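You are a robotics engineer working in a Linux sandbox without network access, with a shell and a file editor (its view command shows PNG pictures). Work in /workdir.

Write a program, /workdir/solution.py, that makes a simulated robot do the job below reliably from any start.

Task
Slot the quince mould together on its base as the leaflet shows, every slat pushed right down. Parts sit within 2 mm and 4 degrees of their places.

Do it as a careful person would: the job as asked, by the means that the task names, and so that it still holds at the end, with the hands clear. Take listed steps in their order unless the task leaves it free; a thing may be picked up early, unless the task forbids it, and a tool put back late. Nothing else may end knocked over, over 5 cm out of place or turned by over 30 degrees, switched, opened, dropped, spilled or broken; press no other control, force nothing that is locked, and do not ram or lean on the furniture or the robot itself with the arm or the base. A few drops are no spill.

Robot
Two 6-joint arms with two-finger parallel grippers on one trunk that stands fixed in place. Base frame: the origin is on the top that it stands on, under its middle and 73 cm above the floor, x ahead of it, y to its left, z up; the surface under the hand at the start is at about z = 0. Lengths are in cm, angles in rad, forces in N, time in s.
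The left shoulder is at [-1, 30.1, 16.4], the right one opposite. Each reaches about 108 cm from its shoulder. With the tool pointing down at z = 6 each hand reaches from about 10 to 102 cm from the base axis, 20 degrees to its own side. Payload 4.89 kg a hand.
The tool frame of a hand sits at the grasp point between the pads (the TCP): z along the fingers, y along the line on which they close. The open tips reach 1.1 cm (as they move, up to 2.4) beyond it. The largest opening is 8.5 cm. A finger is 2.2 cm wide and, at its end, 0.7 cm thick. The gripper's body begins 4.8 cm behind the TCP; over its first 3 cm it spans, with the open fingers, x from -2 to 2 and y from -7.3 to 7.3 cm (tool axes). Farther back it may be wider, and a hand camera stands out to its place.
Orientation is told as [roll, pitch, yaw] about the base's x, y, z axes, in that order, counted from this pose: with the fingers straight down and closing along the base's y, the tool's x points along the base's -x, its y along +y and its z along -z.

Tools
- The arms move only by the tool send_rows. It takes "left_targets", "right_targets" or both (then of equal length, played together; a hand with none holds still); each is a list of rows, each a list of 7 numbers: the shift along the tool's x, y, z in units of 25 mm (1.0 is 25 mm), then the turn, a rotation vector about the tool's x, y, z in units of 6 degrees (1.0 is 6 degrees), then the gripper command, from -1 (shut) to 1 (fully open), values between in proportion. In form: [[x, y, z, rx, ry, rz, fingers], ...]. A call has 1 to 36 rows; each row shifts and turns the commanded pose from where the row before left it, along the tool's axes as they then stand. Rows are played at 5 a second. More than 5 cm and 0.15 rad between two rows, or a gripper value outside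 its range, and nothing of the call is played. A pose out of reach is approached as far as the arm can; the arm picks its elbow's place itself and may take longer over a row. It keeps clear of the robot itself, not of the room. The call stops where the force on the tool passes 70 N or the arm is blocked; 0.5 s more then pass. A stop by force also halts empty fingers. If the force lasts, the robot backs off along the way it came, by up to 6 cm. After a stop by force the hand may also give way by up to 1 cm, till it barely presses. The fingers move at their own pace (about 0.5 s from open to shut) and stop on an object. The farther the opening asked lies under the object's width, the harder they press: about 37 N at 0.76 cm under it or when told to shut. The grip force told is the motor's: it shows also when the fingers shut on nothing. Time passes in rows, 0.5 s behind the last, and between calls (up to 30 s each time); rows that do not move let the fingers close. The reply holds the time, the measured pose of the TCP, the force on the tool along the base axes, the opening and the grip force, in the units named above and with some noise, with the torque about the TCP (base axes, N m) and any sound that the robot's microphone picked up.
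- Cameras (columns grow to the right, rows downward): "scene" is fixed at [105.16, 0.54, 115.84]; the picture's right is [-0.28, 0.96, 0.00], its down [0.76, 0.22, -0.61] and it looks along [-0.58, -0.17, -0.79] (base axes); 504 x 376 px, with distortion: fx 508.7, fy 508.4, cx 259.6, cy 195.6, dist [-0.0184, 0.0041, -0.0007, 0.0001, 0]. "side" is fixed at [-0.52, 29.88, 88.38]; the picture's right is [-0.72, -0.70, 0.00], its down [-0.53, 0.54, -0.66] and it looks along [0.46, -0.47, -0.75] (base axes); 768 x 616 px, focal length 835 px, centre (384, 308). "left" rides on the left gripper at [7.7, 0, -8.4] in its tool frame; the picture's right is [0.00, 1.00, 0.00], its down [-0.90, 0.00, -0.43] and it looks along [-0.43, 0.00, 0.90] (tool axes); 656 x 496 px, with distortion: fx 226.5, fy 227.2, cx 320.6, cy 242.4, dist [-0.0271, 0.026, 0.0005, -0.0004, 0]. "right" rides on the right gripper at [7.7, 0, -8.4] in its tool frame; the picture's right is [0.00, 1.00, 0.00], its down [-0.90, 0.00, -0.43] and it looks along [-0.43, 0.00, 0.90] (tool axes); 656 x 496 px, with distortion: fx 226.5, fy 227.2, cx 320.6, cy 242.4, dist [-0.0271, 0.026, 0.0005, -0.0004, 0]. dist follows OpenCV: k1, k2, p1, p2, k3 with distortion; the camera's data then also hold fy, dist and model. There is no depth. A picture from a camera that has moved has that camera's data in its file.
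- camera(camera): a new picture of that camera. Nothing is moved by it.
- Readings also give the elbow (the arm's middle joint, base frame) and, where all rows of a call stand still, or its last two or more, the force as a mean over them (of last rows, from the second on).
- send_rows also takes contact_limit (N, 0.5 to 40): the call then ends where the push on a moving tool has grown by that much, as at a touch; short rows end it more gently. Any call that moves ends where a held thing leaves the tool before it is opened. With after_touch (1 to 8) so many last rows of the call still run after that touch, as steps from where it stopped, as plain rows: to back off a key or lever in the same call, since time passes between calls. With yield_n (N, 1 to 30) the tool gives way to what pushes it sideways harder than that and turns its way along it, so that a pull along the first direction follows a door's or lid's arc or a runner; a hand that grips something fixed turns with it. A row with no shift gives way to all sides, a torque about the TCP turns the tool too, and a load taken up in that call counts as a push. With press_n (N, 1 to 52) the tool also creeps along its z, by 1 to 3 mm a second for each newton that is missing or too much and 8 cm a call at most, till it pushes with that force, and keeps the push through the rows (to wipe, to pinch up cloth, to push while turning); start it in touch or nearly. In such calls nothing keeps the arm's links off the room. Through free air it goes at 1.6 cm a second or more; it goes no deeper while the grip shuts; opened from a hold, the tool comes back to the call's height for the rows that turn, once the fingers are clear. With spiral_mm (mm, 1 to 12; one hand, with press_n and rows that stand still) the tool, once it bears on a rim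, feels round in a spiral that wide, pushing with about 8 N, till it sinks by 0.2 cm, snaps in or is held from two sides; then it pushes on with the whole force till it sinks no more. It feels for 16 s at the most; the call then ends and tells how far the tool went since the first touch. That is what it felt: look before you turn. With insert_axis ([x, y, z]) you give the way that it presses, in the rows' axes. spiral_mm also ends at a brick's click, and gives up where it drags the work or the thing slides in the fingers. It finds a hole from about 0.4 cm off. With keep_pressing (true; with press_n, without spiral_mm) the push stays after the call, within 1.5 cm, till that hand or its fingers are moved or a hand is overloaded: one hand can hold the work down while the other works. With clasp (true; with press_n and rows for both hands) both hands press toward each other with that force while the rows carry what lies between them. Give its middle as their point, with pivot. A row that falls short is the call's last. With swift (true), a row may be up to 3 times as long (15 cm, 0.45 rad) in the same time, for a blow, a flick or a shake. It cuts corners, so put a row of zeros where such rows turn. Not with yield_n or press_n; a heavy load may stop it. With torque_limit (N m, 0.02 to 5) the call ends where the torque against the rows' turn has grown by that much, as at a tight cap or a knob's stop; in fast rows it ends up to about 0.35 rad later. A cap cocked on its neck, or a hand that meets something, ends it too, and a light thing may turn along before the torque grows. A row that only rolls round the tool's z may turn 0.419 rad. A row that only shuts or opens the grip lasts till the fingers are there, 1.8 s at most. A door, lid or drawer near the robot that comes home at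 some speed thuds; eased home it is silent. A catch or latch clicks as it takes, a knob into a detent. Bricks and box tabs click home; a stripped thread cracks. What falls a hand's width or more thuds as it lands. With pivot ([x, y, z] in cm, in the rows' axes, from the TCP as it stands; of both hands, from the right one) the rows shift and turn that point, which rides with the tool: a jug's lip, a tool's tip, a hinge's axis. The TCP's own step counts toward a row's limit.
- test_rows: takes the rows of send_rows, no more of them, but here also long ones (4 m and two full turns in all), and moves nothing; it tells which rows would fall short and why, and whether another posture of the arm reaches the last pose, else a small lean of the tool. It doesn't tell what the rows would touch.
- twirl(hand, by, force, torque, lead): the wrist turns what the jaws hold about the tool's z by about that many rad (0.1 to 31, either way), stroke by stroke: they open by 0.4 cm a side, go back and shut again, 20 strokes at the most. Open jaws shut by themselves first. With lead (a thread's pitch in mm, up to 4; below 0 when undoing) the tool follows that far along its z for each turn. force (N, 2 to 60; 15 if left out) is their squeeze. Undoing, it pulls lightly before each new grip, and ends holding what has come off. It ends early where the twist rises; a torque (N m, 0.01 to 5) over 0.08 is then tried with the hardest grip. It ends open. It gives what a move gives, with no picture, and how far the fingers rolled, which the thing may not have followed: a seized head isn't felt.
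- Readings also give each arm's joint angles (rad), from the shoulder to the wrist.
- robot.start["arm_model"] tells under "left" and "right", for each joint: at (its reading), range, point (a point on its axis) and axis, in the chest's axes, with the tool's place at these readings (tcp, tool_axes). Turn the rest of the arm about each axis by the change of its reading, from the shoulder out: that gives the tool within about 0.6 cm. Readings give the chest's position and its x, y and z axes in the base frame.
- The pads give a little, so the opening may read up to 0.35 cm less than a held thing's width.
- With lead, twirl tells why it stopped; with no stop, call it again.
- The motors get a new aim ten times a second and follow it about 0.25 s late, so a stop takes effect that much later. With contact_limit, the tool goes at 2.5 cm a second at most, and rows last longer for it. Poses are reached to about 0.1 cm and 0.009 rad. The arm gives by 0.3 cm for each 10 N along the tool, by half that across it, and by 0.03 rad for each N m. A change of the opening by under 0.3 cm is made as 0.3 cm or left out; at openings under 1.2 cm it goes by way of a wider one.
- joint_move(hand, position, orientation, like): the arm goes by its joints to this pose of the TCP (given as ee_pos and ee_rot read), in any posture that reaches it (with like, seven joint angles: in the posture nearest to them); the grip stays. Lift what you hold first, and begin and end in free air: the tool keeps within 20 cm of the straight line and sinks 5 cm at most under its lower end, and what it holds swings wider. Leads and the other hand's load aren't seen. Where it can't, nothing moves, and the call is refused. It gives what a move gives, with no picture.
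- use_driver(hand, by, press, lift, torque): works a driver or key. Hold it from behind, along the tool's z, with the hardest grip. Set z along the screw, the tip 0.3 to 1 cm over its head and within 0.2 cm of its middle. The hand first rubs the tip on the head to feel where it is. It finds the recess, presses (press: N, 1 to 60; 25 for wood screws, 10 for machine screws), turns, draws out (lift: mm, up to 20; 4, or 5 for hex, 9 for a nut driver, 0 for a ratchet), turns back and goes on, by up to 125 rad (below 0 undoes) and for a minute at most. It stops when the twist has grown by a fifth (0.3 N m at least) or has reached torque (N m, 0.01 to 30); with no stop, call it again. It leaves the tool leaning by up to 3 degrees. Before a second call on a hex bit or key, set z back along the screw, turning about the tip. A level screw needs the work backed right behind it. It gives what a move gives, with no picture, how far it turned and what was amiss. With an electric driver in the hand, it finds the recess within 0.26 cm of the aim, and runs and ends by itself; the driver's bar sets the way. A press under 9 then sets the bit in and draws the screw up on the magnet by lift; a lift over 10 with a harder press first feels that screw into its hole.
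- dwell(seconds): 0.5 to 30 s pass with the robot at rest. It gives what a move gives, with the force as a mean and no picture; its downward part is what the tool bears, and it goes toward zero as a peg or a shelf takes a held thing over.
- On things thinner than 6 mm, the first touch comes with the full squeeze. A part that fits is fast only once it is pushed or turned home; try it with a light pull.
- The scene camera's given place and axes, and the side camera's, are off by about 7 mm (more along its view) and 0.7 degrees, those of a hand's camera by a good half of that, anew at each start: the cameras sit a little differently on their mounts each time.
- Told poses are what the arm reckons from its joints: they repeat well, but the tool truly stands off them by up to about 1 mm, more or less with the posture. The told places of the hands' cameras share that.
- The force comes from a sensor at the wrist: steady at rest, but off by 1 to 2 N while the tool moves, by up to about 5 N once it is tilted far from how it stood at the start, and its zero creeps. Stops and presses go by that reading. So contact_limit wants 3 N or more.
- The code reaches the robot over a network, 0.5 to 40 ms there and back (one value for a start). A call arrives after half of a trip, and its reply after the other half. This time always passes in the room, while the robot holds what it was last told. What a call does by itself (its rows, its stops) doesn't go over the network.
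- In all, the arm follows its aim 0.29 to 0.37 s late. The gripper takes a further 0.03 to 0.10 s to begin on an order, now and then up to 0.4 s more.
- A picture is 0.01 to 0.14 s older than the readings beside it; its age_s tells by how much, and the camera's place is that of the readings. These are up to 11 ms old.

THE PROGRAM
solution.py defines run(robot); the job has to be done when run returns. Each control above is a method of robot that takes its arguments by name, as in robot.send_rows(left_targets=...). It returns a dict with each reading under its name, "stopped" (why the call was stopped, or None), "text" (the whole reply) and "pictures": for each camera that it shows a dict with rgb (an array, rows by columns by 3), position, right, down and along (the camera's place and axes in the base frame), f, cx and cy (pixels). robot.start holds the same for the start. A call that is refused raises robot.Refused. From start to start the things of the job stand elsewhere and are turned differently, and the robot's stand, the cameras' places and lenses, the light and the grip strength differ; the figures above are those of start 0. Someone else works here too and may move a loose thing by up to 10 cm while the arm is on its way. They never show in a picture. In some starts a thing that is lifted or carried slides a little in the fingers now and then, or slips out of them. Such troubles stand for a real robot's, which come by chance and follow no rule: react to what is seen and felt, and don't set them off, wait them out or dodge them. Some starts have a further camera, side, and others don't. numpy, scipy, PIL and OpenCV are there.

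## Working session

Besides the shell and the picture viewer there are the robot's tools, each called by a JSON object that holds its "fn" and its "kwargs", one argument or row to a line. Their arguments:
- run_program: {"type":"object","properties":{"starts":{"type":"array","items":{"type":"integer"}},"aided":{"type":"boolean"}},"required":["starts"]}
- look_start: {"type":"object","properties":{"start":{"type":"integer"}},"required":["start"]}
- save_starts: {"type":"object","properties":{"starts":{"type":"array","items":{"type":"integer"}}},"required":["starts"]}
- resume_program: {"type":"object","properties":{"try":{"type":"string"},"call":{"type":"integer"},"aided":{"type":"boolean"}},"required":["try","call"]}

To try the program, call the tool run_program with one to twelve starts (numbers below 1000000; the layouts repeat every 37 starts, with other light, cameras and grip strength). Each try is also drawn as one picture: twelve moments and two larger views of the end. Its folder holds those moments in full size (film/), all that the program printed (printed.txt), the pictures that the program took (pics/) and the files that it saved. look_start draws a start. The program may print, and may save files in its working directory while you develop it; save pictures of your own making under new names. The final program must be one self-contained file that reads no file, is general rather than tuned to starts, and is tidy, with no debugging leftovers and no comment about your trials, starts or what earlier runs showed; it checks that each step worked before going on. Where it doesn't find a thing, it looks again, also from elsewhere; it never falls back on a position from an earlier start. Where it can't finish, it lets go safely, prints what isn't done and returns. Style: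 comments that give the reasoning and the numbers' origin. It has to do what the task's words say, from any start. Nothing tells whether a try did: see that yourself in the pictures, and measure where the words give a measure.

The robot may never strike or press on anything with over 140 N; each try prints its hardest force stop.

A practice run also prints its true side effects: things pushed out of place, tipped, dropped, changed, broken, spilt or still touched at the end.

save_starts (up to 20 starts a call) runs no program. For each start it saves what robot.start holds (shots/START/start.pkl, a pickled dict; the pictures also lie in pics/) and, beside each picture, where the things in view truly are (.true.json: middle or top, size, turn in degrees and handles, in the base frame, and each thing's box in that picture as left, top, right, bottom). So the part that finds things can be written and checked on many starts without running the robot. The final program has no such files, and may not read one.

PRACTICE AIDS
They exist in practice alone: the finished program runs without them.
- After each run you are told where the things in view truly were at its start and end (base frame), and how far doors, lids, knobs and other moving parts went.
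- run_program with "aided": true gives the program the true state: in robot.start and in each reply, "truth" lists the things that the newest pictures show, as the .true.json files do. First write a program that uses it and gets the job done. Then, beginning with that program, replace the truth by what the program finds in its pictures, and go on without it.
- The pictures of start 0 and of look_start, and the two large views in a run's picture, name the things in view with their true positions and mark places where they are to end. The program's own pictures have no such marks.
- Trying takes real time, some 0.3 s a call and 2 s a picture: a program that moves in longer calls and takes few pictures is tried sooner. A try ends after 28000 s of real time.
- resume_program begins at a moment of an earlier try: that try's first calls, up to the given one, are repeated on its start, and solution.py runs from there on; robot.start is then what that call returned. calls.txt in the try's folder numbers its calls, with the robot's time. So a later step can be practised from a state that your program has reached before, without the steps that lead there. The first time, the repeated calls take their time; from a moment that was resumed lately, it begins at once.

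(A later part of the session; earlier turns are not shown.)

View /workdir/tmp/a.png

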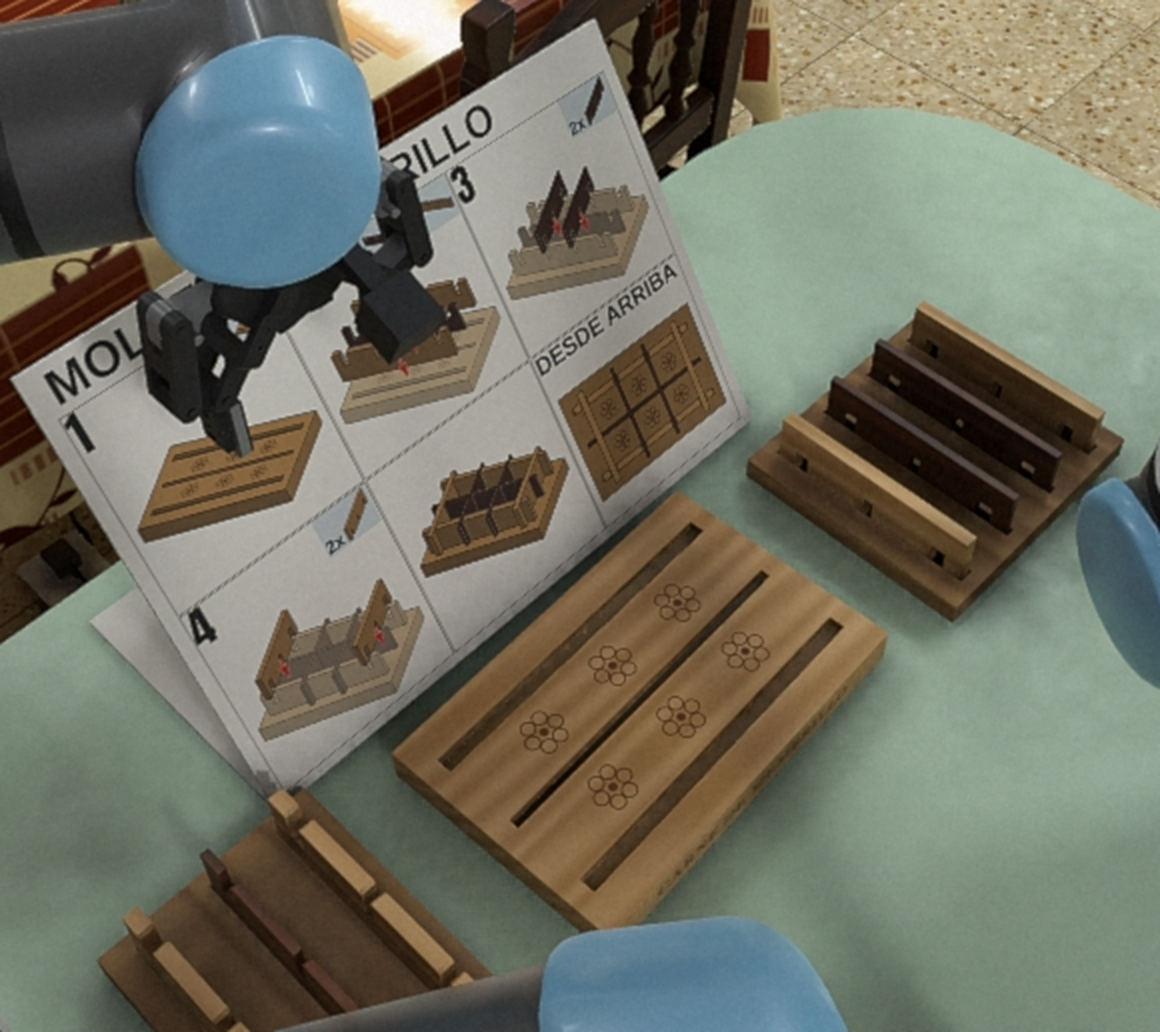

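View /workdir/tmp/b.png

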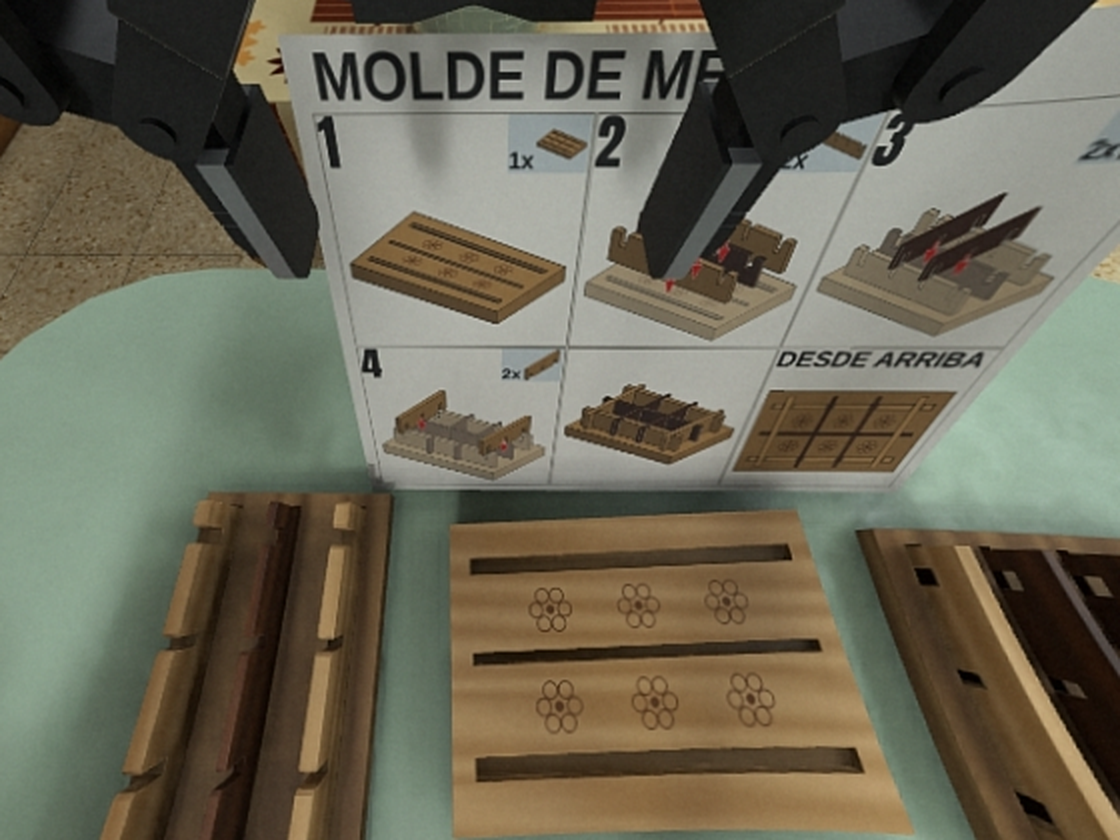

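```bash
cd /workdir; cat > lib0.py <<'E'
import numpy as np, pickle, time
from scipy.spatial.transform import Rotation as Rot
R0 = np.diag([-1.0, 1.0, -1.0])
def rot_of(rpy): return Rot.from_euler('xyz', rpy).as_matrix() @ R0
def Rz(a): return Rot.from_euler('z', a).as_matrix()
def tool(yaw, tilt=0.0, roll=0.0):
    # tilt>0 : camera looks more straight down
    return Rz(yaw) @ Rot.from_euler('y', tilt).as_matrix() @ Rot.from_euler('x', roll).as_matrix() @ R0
class Bot:
    def __init__(s, robot):
        s.r = robot; s.last = robot.start; s.grip = {'left': 1.0, 'right': 1.0}; s.shots=[]
    def pose(s, h): return np.array(s.last[h+'_ee_pos'], float), rot_of(s.last[h+'_ee_rot'])
    def rows(s, h, p, R, g, step=4.0, turn=0.13, start=None):
        p0, Ra = start if start is not None else s.pose(h)
        rv = Rot.from_matrix(Ra.T @ R).as_rotvec()
        n = max(1, int(np.ceil(max(np.linalg.norm(p-p0)/step, np.linalg.norm(rv)/turn))))
        out = []; Rk = Ra
        for k in range(n):
            out.append(list(Rk.T @ (p-p0)/n/2.5) + list(rv/n/np.radians(6)) + [g])
            Rk = Rk @ Rot.from_rotvec(rv/n).as_matrix()
        return [[float(x) for x in r] for r in out]
    def move(s, h, p, R=None, g=None, step=4.0, turn=0.13, hold=0, **kw):
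        if g is not None: s.grip[h] = g
        if R is None: R = s.pose(h)[1]
        rows = s.rows(h, np.array(p, float), R, s.grip[h], step, turn) + [[0,0,0,0,0,0,s.grip[h]]]*hold
        for i in range(0, len(rows), 36):
            s.last = s.r.send_rows(**{h+'_targets': rows[i:i+36]}, **kw)
            if s.last['stopped']: break
        q, Q = s.pose(h)
        print(h, 'to', np.round(p,2), 'err', np.round(q-p,2), np.round(Rot.from_matrix(Q@R.T).as_rotvec(),3), 'F', s.last[h+'_wrist_force'], 'w', s.last[h+'_grip_width'], 't', s.last['clock'], s.last['stopped'], list(s.last.get('pictures',{}).keys()))
        return s.last
    def look(s, c, tag=''):
        r = s.r.camera(camera=c)
        pic = dict(r['pictures'][c]); pic['tag']=tag; pic['cam']=c
        pic['read']={k:v for k,v in r.items() if k not in('pictures',)}
        pic['prev']={k:v for k,v in s.last.items() if k not in('pictures',)}
        s.shots.append(pic); return pic
    def save(s): pickle.dump(s.shots, open('shots.pkl','wb'))
E
cat lib0.py > solution.py; cat >> solution.py <<'E'
def cam_at(b,h,target,dist,yaw,tilt,tag,g=None):
    R=tool(yaw,tilt); al=R@np.array([-0.43,0,0.9]); al/=np.linalg.norm(al)
    c=np.array(target)-dist*al; p=c-R@np.array([7.7,0,-8.4])
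    b.move(h,p,R,g,hold=1); return b.look(h,tag)
def run(robot):
    b=Bot(robot)
    print(robot.start.get('truth'))
    t=time.time()
    b.move('left',[35,15,32],tool(0)); print(b.last['text'], time.time()-t)
    b.move('right',[30,-37,32],tool(0))
    p=b.look('left','high'); print(p['read'].keys()); print(p['read']['text'], time.time()-t)
    b.look('right','high'); b.look('scene'); b.look('side')
    b.move('left',[30,-8,30],tool(0))
    b.move('left',[33,-10,20],tool(0,-0.7)); b.look('left','leaflet')
    b.move('left',[30,-8,30],tool(0))
    for yaw in [0,-1.52]:
        cam_at(b,'left',[35.1,-8.9,2.6],19,yaw,0.44,'base')
        cam_at(b,'left',[35.1,-8.9,2.6],19,yaw,0,'base')
    b.move('left',[32,16,25],tool(-1.57))
    cam_at(b,'left',[32.6,16.4,6],19,-1.57,0.44,'rails')
    cam_at(b,'left',[32.6,16.4,6],19,-1.57,0.0,'rails')
    cam_at(b,'left',[32.6,21,5],20,-1.57,-0.4,'rails')
    cam_at(b,'left',[32.6,16.4,6],19,0,0.0,'rails')
    cam_at(b,'left',[32.6,16.4,6],19,0,0.44,'rails')
    cam_at(b,'right',[34.4,-36.8,5.3],18,0,0.44,'slats')
    cam_at(b,'right',[34.4,-36.8,5.3],18,0,0.0,'slats')
    cam_at(b,'right',[34.4,-36.8,5.3],18,1.57,0.0,'slats')
    cam_at(b,'right',[34.4,-44,4],20,1.57,-0.4,'slats')
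    b.move('right',[34,-37,25],tool(0))
    for g in [-0.4,-0.76,-1]:
        b.move('right',[34,-37,25],tool(0),g,hold=3); b.look('right','grip')
    b.save()
E
```

```text
(no output)
```

{"fn": "run_program", "kwargs": {
  "starts": [0],
  "aided": true
}}

```text
start 0: the program ran to its end; ended at 48 s after 44 calls; force stops 0; side effects: none; picture: runs/004_start0/film.png
truly, at the start (base frame, cm): mould base middle [35.1, -8.9, 1.3], turned -87.0 degrees; side rail middle [32.6, 21.2, 3.4], turned 0.0 degrees; middle rail middle [32.6, 16.4, 3.4], turned 0.0 degrees; side rail middle [32.6, 11.6, 3.4], turned 0.0 degrees; end slat middle [34.3, -29.6, 3.1], turned 0.0 degrees; thin slat middle [34.4, -34.4, 3.1], turned 0.0 degrees; thin slat middle [34.4, -39.2, 3.1], turned 0.0 degrees; end slat middle [34.4, -44.0, 3.1], turned 0.0 degrees; mould leaflet middle [55.5, -10.0, 13.3], turned -90.0 degrees; rail holder middle [32.6, 16.4, 0.9], turned -90.0 degrees; slat holder middle [34.4, -36.8, 0.9], turned -90.0 degrees
truly, at the end (base frame, cm): mould base middle [35.1, -8.9, 1.3], turned -87.0 degrees; side rail middle [32.6, 21.2, 3.4], turned 0.0 degrees; middle rail middle [32.6, 16.4, 3.4], turned 0.0 degrees; side rail middle [32.6, 11.6, 3.4], turned 0.0 degrees; end slat middle [34.3, -29.6, 3.1], turned 0.0 degrees; thin slat middle [34.4, -34.4, 3.1], turned 0.0 degrees; thin slat middle [34.4, -39.2, 3.1], turned 0.0 degrees; end slat middle [34.4, -44.0, 3.1], turned 0.0 degrees; rail holder middle [32.6, 16.4, 0.9], turned -90.0 degrees; slat holder middle [34.4, -36.8, 0.9], turned -90.0 degrees; mould leaflet middle [55.5, -10.0, 13.3], turned -90.0 degrees
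.002 -0.003 -0.002] F [-0.2, 0.0, 0.2] w 8.51 t 4.0 None []
dict_keys(['stopped', 'text', 'taken', 'truth'])
taken 2.8859243392944336
left to [30 -8 30] err [-0.09  0.03 -0.04] [ 0.002 -0.001  0.   ] F [-0.2, 0.3, 0.2] w 8.51 t 5.9 None []
left to [ 33 -10  20] err [ 0.07  0.   -0.01] [0.002 0.004 0.005] F [0.8, 0.9, -0.3] w 8.51 t 7.8 None []
left to [30 -8 30] err [-0.03  0.07  0.04] [-0.002  0.    -0.007] F [0.1, 0.3, 0.2] w 8.51 t 9.7 None []
left to [38.38 -8.9  10.72] err [ 0.03  0.   -0.03] [0.003 0.    0.008] F [-0.5, -0.3, 1.5] w 8.51 t 11.7 None []
left to [34.61 -8.9  11.34] err [-0.05  0.02  0.03] [-0.001 -0.004 -0.002] F [0.3, 0.3, -0.3] w 8.51 t 13.4 None []
left to [ 35.27 -12.18  10.72] err [ 0.01 -0.04 -0.03] [-0.002 -0.002 -0.007] F [0.6, 1.4, 0.1] w 8.51 t 16.9 None []
left to [35.08 -8.41 11.34] err [0.01 0.05 0.02] [0.002 0.003 0.001] F [-0.3, -0.4, 0.9] w 8.51 t 18.6 None []
left to [32 16 25] err [-0.11 -0.04 -0.07] [-0.004 -0.     0.003] F [0.0, 0.1, 0.3] w 8.51 t 20.9 None []
left to [32.6  13.12 14.12] err [0.08 0.03 0.04] [ 0.003 -0.002 -0.004] F [0.4, 0.7, 0.0] w 8.51 t 22.6 None []
left to [32.6  16.89 14.74] err [ 0.02 -0.    0.02] [-0.     0.002 -0.001] F [0.4, 0.2, -0.1] w 8.51 t 24.2 None []
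left to [32.6  25.61 13.53] err [-0.05  0.01 -0.04] [0.001 0.002 0.   ] F [0.0, -0.1, 0.7] w 8.51 t 25.9 None []
left to [32.11 16.4  14.74] err [ 0.01 -0.02 -0.01] [0.    0.    0.007] F [0.0, 0.6, 0.6] w 8.51 t 29.4 None []
left to [35.88 16.4  14.12] err [0.02 0.02 0.04] [-0.005  0.002 -0.003] F [-1.1, -0.5, 0.9] w 8.51 t 31.1 None []
right to [ 37.69 -36.8   12.42] err [-0.02  0.05 -0.06] [-0.    -0.004 -0.004] F [-0.6, -1.3, 1.1] w 8.51 t 33.2 None []
right to [ 34.34 -36.8   13.14] err [ 0.02 -0.01 -0.02] [-0.002 -0.     0.004] F [0.5, 0.1, -0.3] w 8.51 t 34.9 None []
right to [ 34.4  -36.86  13.14] err [-0.07  0.06  0.08] [0.004 0.003 0.001] F [-0.9, 0.1, 0.6] w 8.51 t 38.4 None []
right to [ 34.4  -48.61  12.53] err [ 0.03 -0.04 -0.04] [ 0.001 -0.002  0.002] F [0.4, 0.8, 1.4] w 8.51 t 40.0 None []
right to [ 34 -37  25] err [0.07 0.12 0.02] [ 0.     0.    -0.001] F [-1.0, 0.2, -0.2] w 8.51 t 43.3 None []
right to [ 34 -37  25] err [ 0.01 -0.04  0.02] [ 0.     0.    -0.001] F [0.3, 0.6, 0.1] w 2.53 t 44.8 None []
right to [ 34 -37  25] err [ 0.01 -0.04  0.02] [ 0.     0.    -0.001] F [-0.1, 0.6, -0.1] w 0.99 t 46.3 None []
right to [ 34 -37  25] err [-0.03  0.03 -0.08] [ 0.     0.    -0.001] F [0.2, 0.3, 0.1] w 0.0 t 47.8 None []
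```

```bash
cd /workdir/runs/004_start0; ls . pics; cut -c1-1500 printed.txt | head -50; cat calls.txt | cut -c1-200| head -20
```

```text
.:
calls.txt
film
film.png
pics
printed.txt
shots.pkl
solution.py

pics:
000_left.json
000_left.png
000_right.json
000_right.png
000_scene.json
000_scene.png
000_side.json
000_side.png
003_left.json
003_left.png
004_right.json
004_right.png
005_scene.json
005_scene.png
006_side.json
006_side.png
009_left.json
009_left.png
013_left.json
013_left.png
015_left.json
015_left.png
018_left.json
018_left.png
020_left.json
020_left.png
024_left.json
024_left.png
026_left.json
026_left.png
028_left.json
028_left.png
031_left.json
031_left.png
033_left.json
033_left.png
035_right.json
035_right.png
038_right.json
038_right.png
040_right.json
040_right.png
043_right.json
043_right.png
046_right.json
046_right.png
049_right.json
049_right.png
051_right.json
051_right.png
[{'name': 'mould base', 'centre': [35.1, -8.9, 1.3], 'size': [26.0, 17.0, 2.6], 'yaw': -87.0, 'tilt': 0, 'foot_top_z': [0.0, 2.6]}, {'name': 'side rail', 'centre': [32.6, 21.2, 3.4], 'size': [23.0, 1.0, 5.2], 'yaw': 0.0, 'tilt': 0, 'foot_top_z': [0.8, 6.0]}, {'name': 'middle rail', 'centre': [32.6, 16.4, 3.4], 'size': [23.0, 0.6, 5.2], 'yaw': 0.0, 'tilt': 0, 'foot_top_z': [0.8, 6.0]}, {'name': 'side rail', 'centre': [32.6, 11.6, 3.4], 'size': [23.0, 1.0, 5.2], 'yaw': 0.0, 'tilt': 0, 'foot_top_z': [0.8, 6.0]}, {'name': 'end slat', 'centre': [34.3, -29.6, 3.1], 'size': [15.0, 1.0, 4.5], 'yaw': 0.0, 'tilt': 0, 'foot_top_z': [0.8, 5.3]}, {'name': 'thin slat', 'centre': [34.4, -34.4, 3.1], 'size': [15.0, 0.6, 4.5], 'yaw': 0.0, 'tilt': 0, 'foot_top_z': [0.8, 5.3]}, {'name': 'thin slat', 'centre': [34.4, -39.2, 3.1], 'size': [15.0, 0.6, 4.5], 'yaw': 0.0, 'tilt': 0, 'foot_top_z': [0.8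, 5.3]}, {'name': 'end slat', 'centre': [34.4, -44.0, 3.1], 'size': [15.0, 1.0, 4.5], 'yaw': 0.0, 'tilt': 0, 'foot_top_z': [0.8, 5.3]}, {'name': 'mould leaflet', 'centre': [55.5, -10.0, 13.3], 'size': [42.0, 19.3, 26.5], 'yaw': -90.0, 'tilt': 0, 'foot_top_z': [0.0, 26.5]}, {'name': 'rail holder', 'centre': [32.6, 16.4, 0.9], 'size': [14.4, 25.4, 1.8], 'yaw': -90.0, 'tilt': 0, 'foot_top_z': [0.0, 1.8]}, {'name': 'slat holder', 'centre': [34.4, -36.8, 0.9], 'size': [19.2, 17.4, 1.8], 'yaw': -90.0, 'tilt': 0, 'foot_top_z': [0.0, 1.8]}]
left to [35 15 32] err [0.01 0.01 0.01] [-0.004 -0.003 -0.   ] F [0.0, -0.2, -0.1] w 8.51 t 1.7 None []
clock: 1.7
left_ee_pos: [35.01, 15.01, 32.01]
left_ee_rot: [-0.004, -0.003, 0.0]
left_wrist_force: [0.0, -0.2, -0.1]
left_ft_torque: [0.03, -0.02, -0.03]
left_grip_width: 8.51
left_grasp_force: 0.0
left_joint angles: [0.403, -0.286, 0.0, 1.883, 1.6, 1.569, 0.403]
left_elbow: [-5.3, 46.11, 57.2]
right_ee_pos: [53.18, -52.3, 27.42]
right_ee_rot: [0.0, 0.0, 0.0]
right_wrist_force: [-0.2, -0.3, 0.3]
right_ft_torque: [0.04, -0.03, 0.0]
right_grip_width: 8.51
right_grasp_force: 0.1
right_joint angles: [-0.496, -0.051, 0.0, 1.806, 1.756, 1.571, -0.496]
right_elbow: [4.5, -40.39, 58.8]
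left joints allow a turn about the tool's z of: [3.316, -2.618]
chest position: [-0.01, 0.0, 16.4]
chest axes: [[1.0, 0.0001, 0.0], [-0.0001, 1.0, 0.0], [0.0, 0.0, 1.0]] 0.9664928913116455
right to [ 30 -37  32] err [-0.01  0.04 -0.06] [-0.002 -0.003 -0.002] F [-0.2, 0.0, 0.2] w 8.51 t 4.0 None []
dict_keys(['stopped', 'text', 'taken', 'truth'])
taken 2.8859243392944336
left to [30 -8 30] err [-0.09  0.03 -0.04] [ 0.002 -0.001  0.   ] F [-0.2, 0.3, 0.2] w 8.51 t 5.9 None []
left to [ 33 -10  20] err [ 0.07  0.   -0.01] [0.002 0.004 0.005] F [0.8, 0.9, -0.3] w 8.51 t 7.8 None []
left to [30 -8 30] err [-0.03  0.07  0.04] [-0.002  0.    -0.007] F [0.1, 0.3, 0.2] w 8.51 t 9.7 None []
left to [38.38 -8.9  10.72] err [ 0.03  0.   -0.03] [0.003 0.    0.008] F [-0.5, -0.3, 1.5] w 8.51 t 11.7 None []
left to [34.61 -8.9  11.34] err [-0.05  0.02  0.03] [-0.001 -0.004 -0.002] F [0.3, 0.3, -0.3] w 8.51 t 13.4 None []
left to [ 35.27 -12.18  10.72] err [ 0.01 -0.04 -0.03] [-0.002 -0.002 -0.007] F [0.6, 1.4, 0.1] w 8.51 t 16.9 None []
left to [35.08 -8.41 11.34] err [0.01 0.05 0.02] [0.002 0.003 0.001] F [-0.3, -0.4, 0.9] w 8.51 t 18.6 None []
left to [32 16 25] err [-0.11 -0.04 -0.07] [-0.004 -0.     0.003] F [0.0, 0.1, 0.3] w 8.51 t 20.9 None []
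left to [32.6  13.12 14.12] err [0.08 0.03 0.04] [ 0.003 -0.002 -0.004] F [0.4, 0.7, 0.0] w 8.51 t 22.6 None []
left to [32.6  16.89 14.74] err [ 0.02 -0.    0.02] [-0.     0.002 -0.001] F [0.4, 0.2, -0.1] w 8.51 t 24.2 None []
left to [32.6  25.61 13.53] err [-0.05  0.01 -0.04] [0.001 0.002 0.   ] F [0.0, -0.1, 0.7] w 8.51 t 25.9 None []
left to [32.11 16.4  14.74] err [ 0.01 -0.02 -0.01] [0.    0.    0.007] F [0.0, 0.6, 0.6] w 8.51 t 29.4 None []
left to [35.88 16.4  14.12] err [0.02 0.02 0.04] [-0.005  0.002 -0.003] F [-1.1, -0.5, 0.9] w 8.51 t 31.1 None []
right to [ 37.69 -36.8   12.42] err [-0.02  0.05 -0.06] [-0.    -0.004 -0.004] F [-0.6, -1.3, 1.1] w 8.51 t 33.2 None []
right to [ 34.34 -36.8   13.14] err [ 0.02 -0.01 -0.02] [-0.002 -0.     0.004] F [0.5, 0.1, -0.3] w 8.51 t 34.9 None []
right to [ 34.4  -36.86  13.14] err [-0.07  0.06  0.08] [0.004 0.003 0.001] F [-0.9, 0.1, 0.6] w 8.51 t 38.4 None []
right to [ 34.4  -48.61  12.53] err [ 0.03 -0.04 -0.04] [ 0.001 -0.002  0.002] F [0.4, 0.8, 1.4] w 8.51 t 40.0 None []
right to [ 34 -37  25] err [0.07 0.12 0.02] [ 0.     0.    -0.001] F [-1.0, 0.2, -0.2] w 8.51 t 43.3 None []
right to [ 34 -37  25] err [ 0.01 -0.04  0.02] [ 0.     0.    -0.001] F [0.3, 0.6, 0.1] w 2.53 t 44.8 None []
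right to [ 34 -37  25] err [ 0.01 -0.04  0.02] [ 0.     0.    -0.001] F [-0.1, 0.6, -0.1] w 0.99 t 46.3 None []
right to [ 34 -37  25] err [-0.03  0.03 -0.08] [ 0.     0.    -0.001] F [0.2, 0.3, 0.1] w 0.0 t 47.8 None []
1 1.7 s send_rows
2 4.0 s send_rows
3 4.0 s camera
4 4.0 s camera
5 4.0 s camera
6 4.1 s camera
7 5.9 s send_rows
8 7.8 s send_rows
9 7.8 s camera
10 9.7 s send_rows
11 11.7 s send_rows
12 11.8 s camera
13 13.4 s send_rows
14 13.4 s camera
15 16.9 s send_rows
16 16.9 s camera
17 18.6 s send_rows
18 18.6 s camera
19 20.9 s send_rows
20 22.6 s send_rows
```

View /workdir/runs/004_start0/film.png

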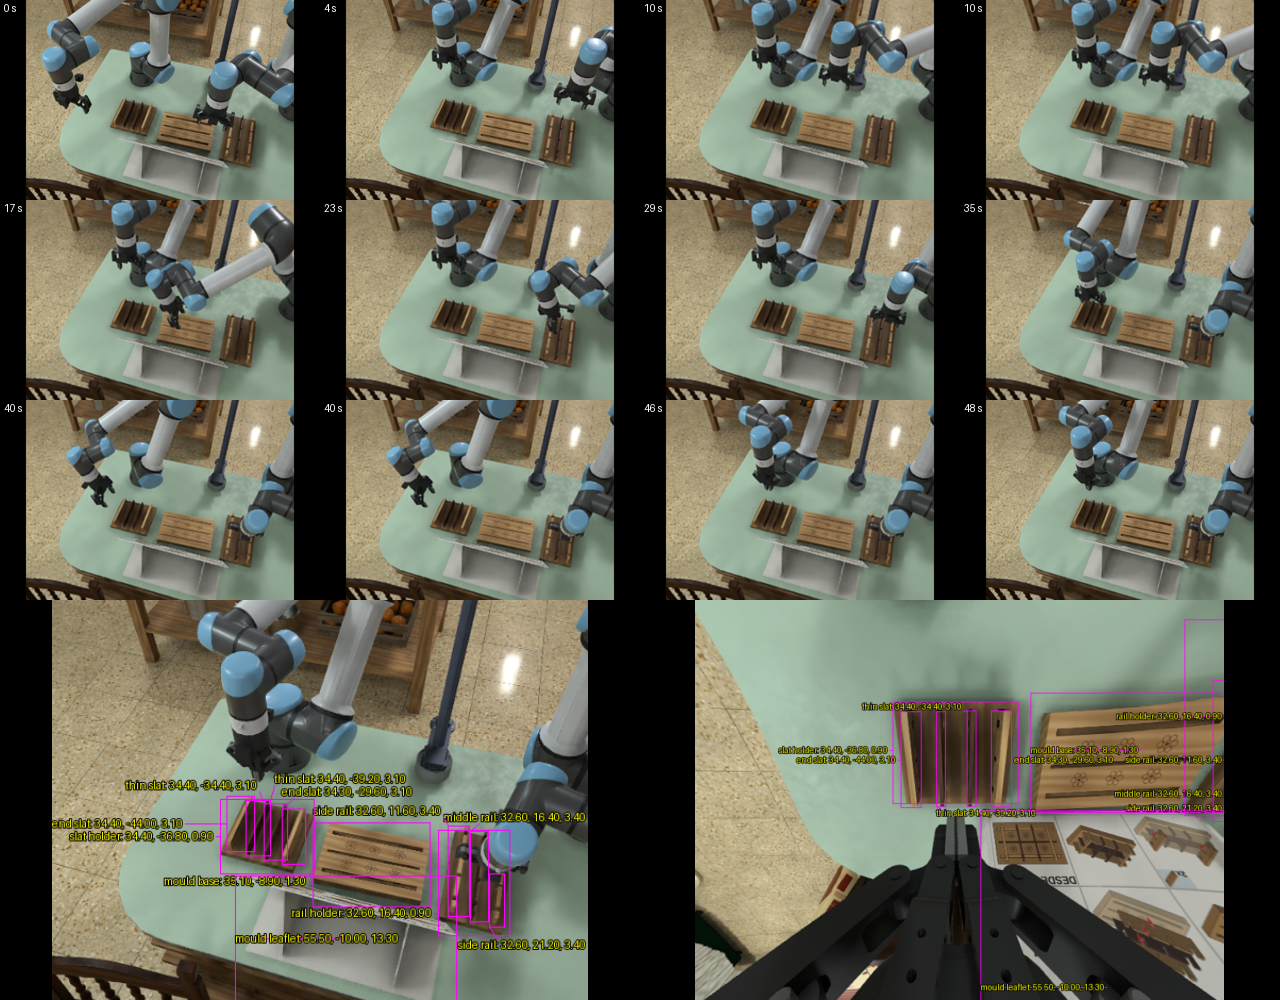

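```bash
cd /workdir; cat > mont.py <<'E'
import sys
from PIL import Image
# mont.py out cols scale files...
out,cols,sc=sys.argv[1],int(sys.argv[2]),float(sys.argv[3]); ims=[Image.open(f).convert('RGB') for f in sys.argv[4:]]
w=max(i.width for i in ims);h=max(i.height for i in ims)
M=Image.new('RGB',(w*cols,h*((len(ims)+cols-1)//cols)))
for k,i in enumerate(ims): M.paste(i,(k%cols*w,k//cols*h))
M.resize((int(M.width*sc),int(M.height*sc)),Image.LANCZOS).save(out)
E
P=runs/004_start0/pics; python3 mont.py tmp/a.png 2 1 $P/013_left.png $P/015_left.png $P/018_left.png $P/020_left.png;python3 mont.py tmp/b.png 2 1 $P/024_left.png $P/028_left.png $P/031_left.png $P/033_left.png; python3 mont.py tmp/c.png 2 1 $P/035_right.png $P/040_right.png $P/043_right.png $P/049_right.png; python3 -c "
from PIL import Image
Image.open('$P/009_left.png').rotate(180).resize((1312,992),Image.LANCZOS).save('tmp/d.png')"
```

```text
(no output)
```

View /workdir/tmp/a.png

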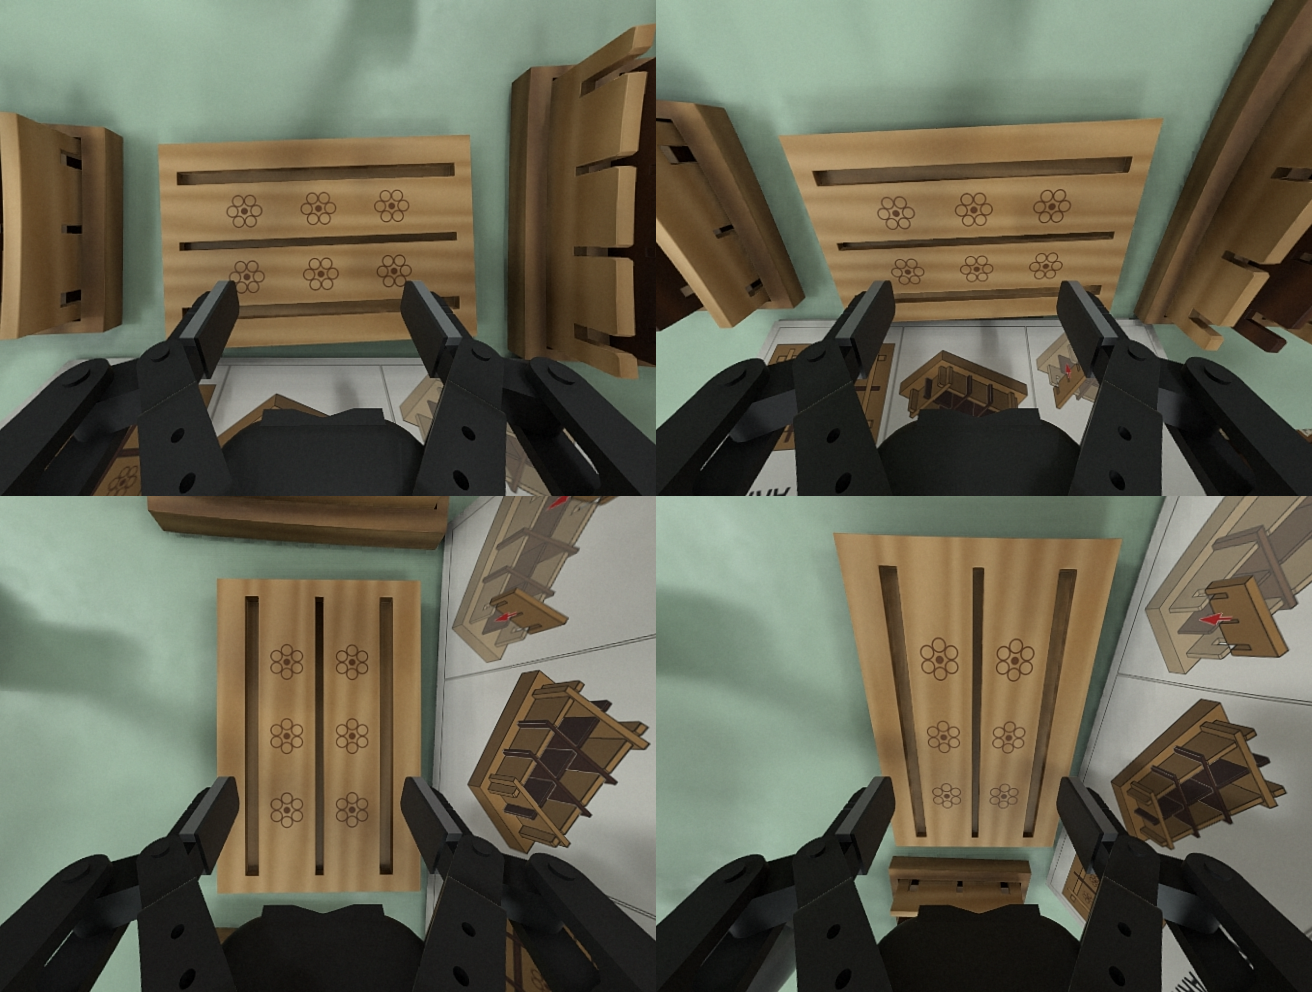

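View /workdir/tmp/b.png

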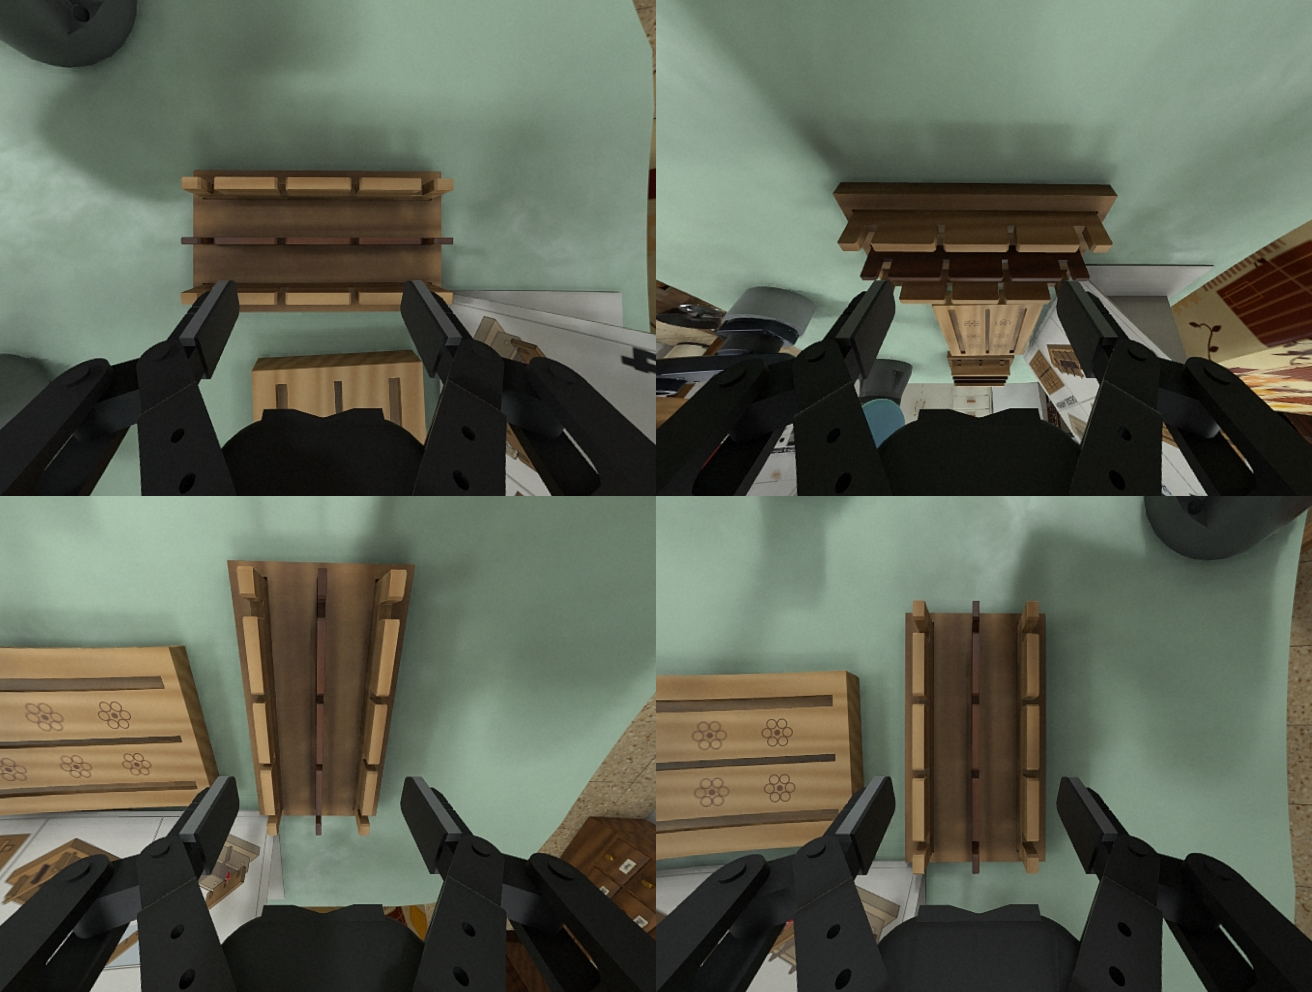

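View /workdir/tmp/c.png

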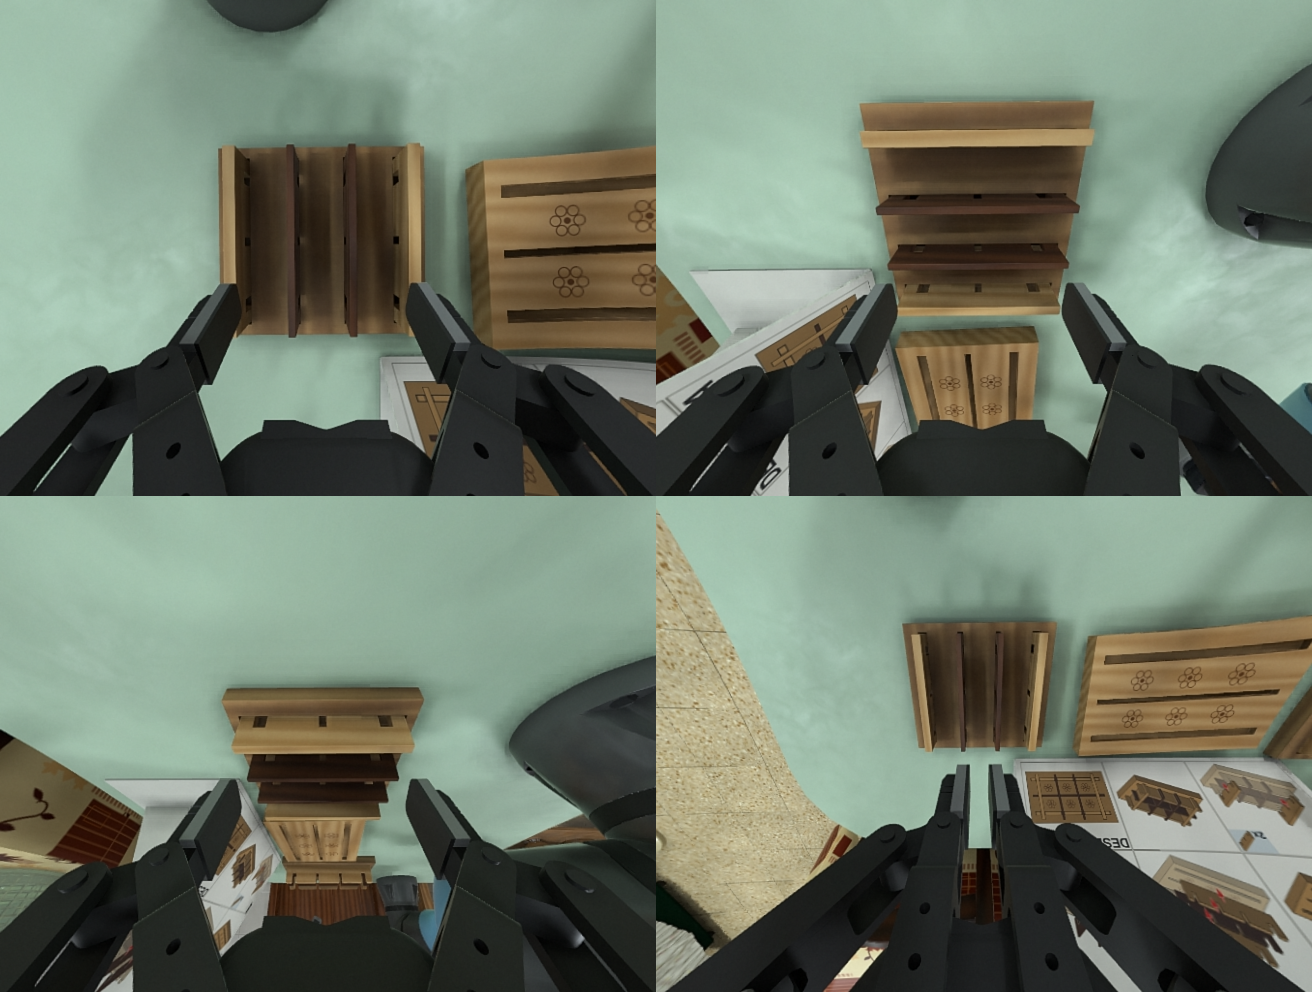

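View /workdir/tmp/d.png

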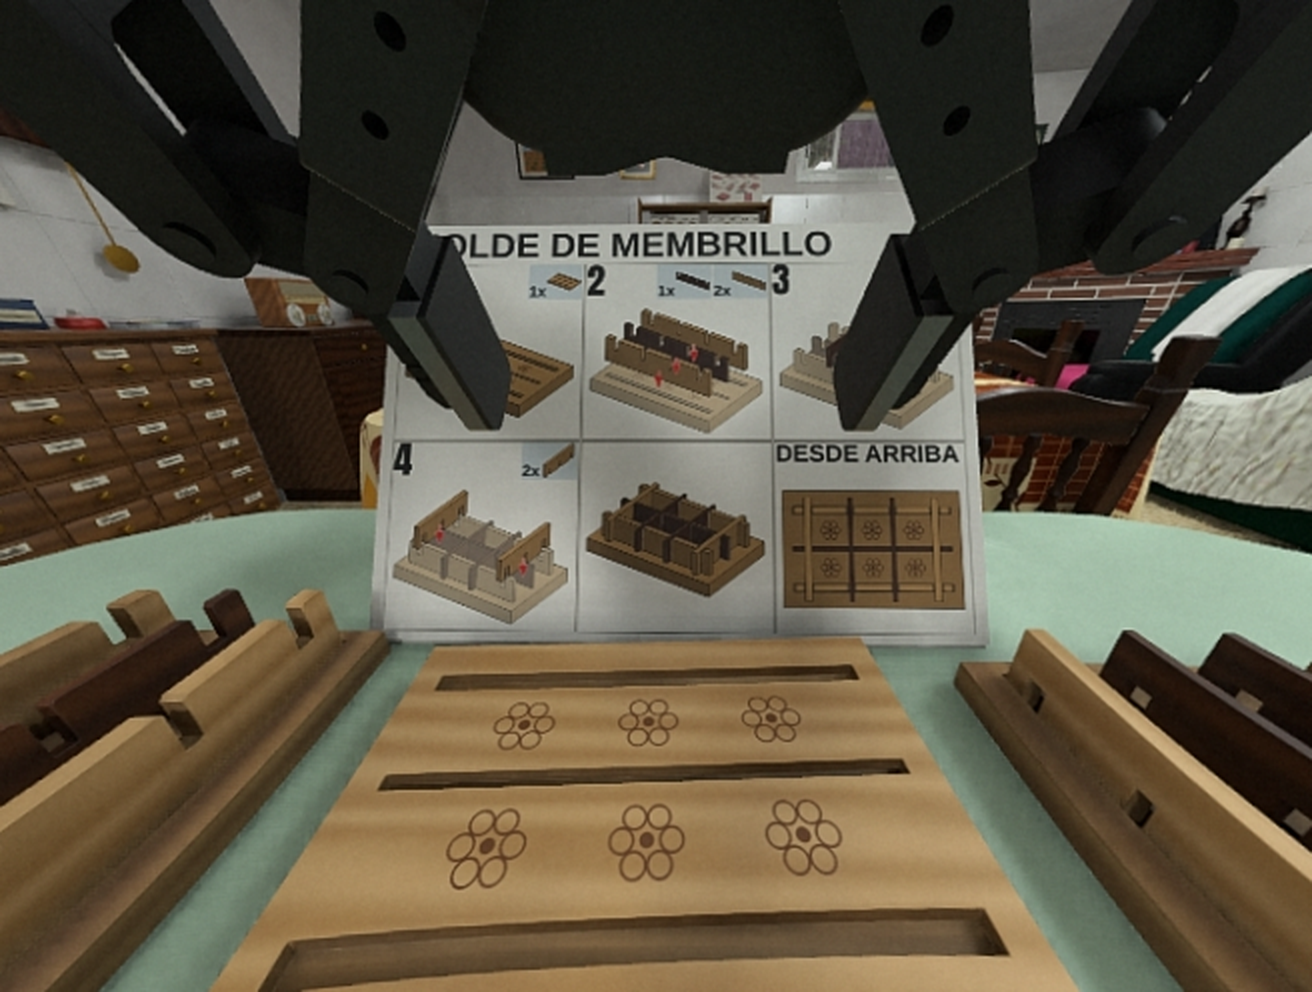

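```bash
cd /workdir; cat > vis0.py <<'E'
import numpy as np, cv2, pickle
from scipy.spatial.transform import Rotation as Rot
from scipy.ndimage import map_coordinates
from lib0 import *
class Cam:
    def __init__(s,pic,d=np.zeros(6)):
        s.pic=pic
        A=np.stack([pic['right'],pic['down'],pic['along']],1); u,_,vt=np.linalg.svd(A); A=u@vt
        s.C=np.array(pic['position'])+A@d[:3]; s.A=A@Rot.from_rotvec(d[3:6]).as_matrix()
        s.f=np.array([pic['f'],pic.get('fy',pic['f'])]); s.c=np.array([pic['cx'],pic['cy']]); s.k=np.array(pic.get('dist',np.zeros(5)))
        s.off=0.0
    def proj(s,P):
        q=(np.asarray(P)-s.C)@s.A; x=q[...,0]/q[...,2]; y=q[...,1]/q[...,2]; r=x*x+y*y
        k1,k2,p1,p2,k3=s.k; g=1+r*(k1+r*(k2+r*k3))
        return np.stack([x*g+2*p1*x*y+p2*(r+2*x*x), y*g+p1*(r+2*y*y)+2*p2*x*y],-1)*s.f+s.c+s.off
def rectify(cam,o,ex,ey,nx,ny,ppc):
    u,v=np.meshgrid(np.arange(-nx*ppc,nx*ppc+1)/ppc,np.arange(-ny*ppc,ny*ppc+1)/ppc)
    P=np.array(o)+u[...,None]*np.array(ex)+v[...,None]*np.array(ey)
    uv=cam.proj(P).astype(np.float32)
    return cv2.remap(cam.pic['rgb'],uv[...,0],uv[...,1],cv2.INTER_CUBIC)
def save(fn,im): cv2.imwrite(fn,np.ascontiguousarray(im[...,::-1]))
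E
cat > tmp/t1.py <<'E'
import sys; sys.path.insert(0,'.')
from vis0 import *
np.set_printoptions(precision=4,suppress=True,linewidth=150)
S=pickle.load(open('runs/004_start0/shots.pkl','rb'))
for i,p in enumerate(S):
    if p['cam'] in('left','right'):
        h=p['cam']; c=Cam(p); R=rot_of(p['prev'][h+'_ee_rot']); t=np.array(p['prev'][h+'_ee_pos'])
        print(i,h,p['tag'],R.T@(c.C-t),Rot.from_matrix(R.T@c.A).as_rotvec(),p['age_s'])
ims=[]
for i in [5,7]:
    a=np.radians(-87); ims.append(rectify(Cam(S[i]),[35.1,-8.9,2.6],Rz(a)[:,0],-Rz(a)[:,1],14,9.5,40))
save('tmp/a.png',np.vstack(ims))
E
python3 tmp/t1.py
```

```text
0 left high [ 7.6116 -0.0169 -8.4476] [-0.3477 -0.3488  1.5433] 0.044
1 right high [ 7.7842 -0.0727 -8.5633] [-0.3477 -0.3487  1.5423] 0.036
4 left leaflet [ 7.6909  0.002  -8.4193] [-0.3481 -0.3513  1.5415] 0.032
5 left base [ 7.6734  0.0054 -8.4571] [-0.3476 -0.3499  1.5446] 0.021
6 left base [ 7.6262 -0.0238 -8.4706] [-0.3477 -0.3476  1.5431] 0.051
7 left base [ 7.6809  0.0479 -8.4499] [-0.3491 -0.3501  1.5421] 0.045
8 left base [ 7.6953  0.0122 -8.4447] [-0.3508 -0.3511  1.542 ] 0.041
9 left rails [ 7.6534  0.0597 -8.4555] [-0.349  -0.351   1.5417] 0.03
10 left rails [ 7.71    0.0215 -8.4501] [-0.3501 -0.3497  1.5436] 0.027
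11 left rails [ 7.692   0.0317 -8.474 ] [-0.3506 -0.3508  1.5431] 0.023
12 left rails [ 7.64    0.0335 -8.44  ] [-0.3467 -0.3496  1.5433] 0.05
13 left rails [ 7.6637  0.0212 -8.4324] [-0.3479 -0.35    1.5437] 0.047
14 right slats [ 7.827  -0.054  -8.4887] [-0.3465 -0.3494  1.5423] 0.031
15 right slats [ 7.8002 -0.0459 -8.5599] [-0.3479 -0.3493  1.5439] 0.028
16 right slats [ 7.7559  0.0972 -8.5408] [-0.3482 -0.3478  1.5444] 0.031
17 right slats [ 7.7053  0.1159 -8.5458] [-0.3486 -0.3478  1.5443] 0.051
18 right grip [ 7.8199 -0.0578 -8.5   ] [-0.3465 -0.3501  1.544 ] 0.053
19 right grip [ 7.8199 -0.0578 -8.5   ] [-0.3465 -0.35    1.544 ] 0.039
20 right grip [ 7.78   -0.0478 -8.52  ] [-0.3467 -0.3501  1.5442] 0.035
```

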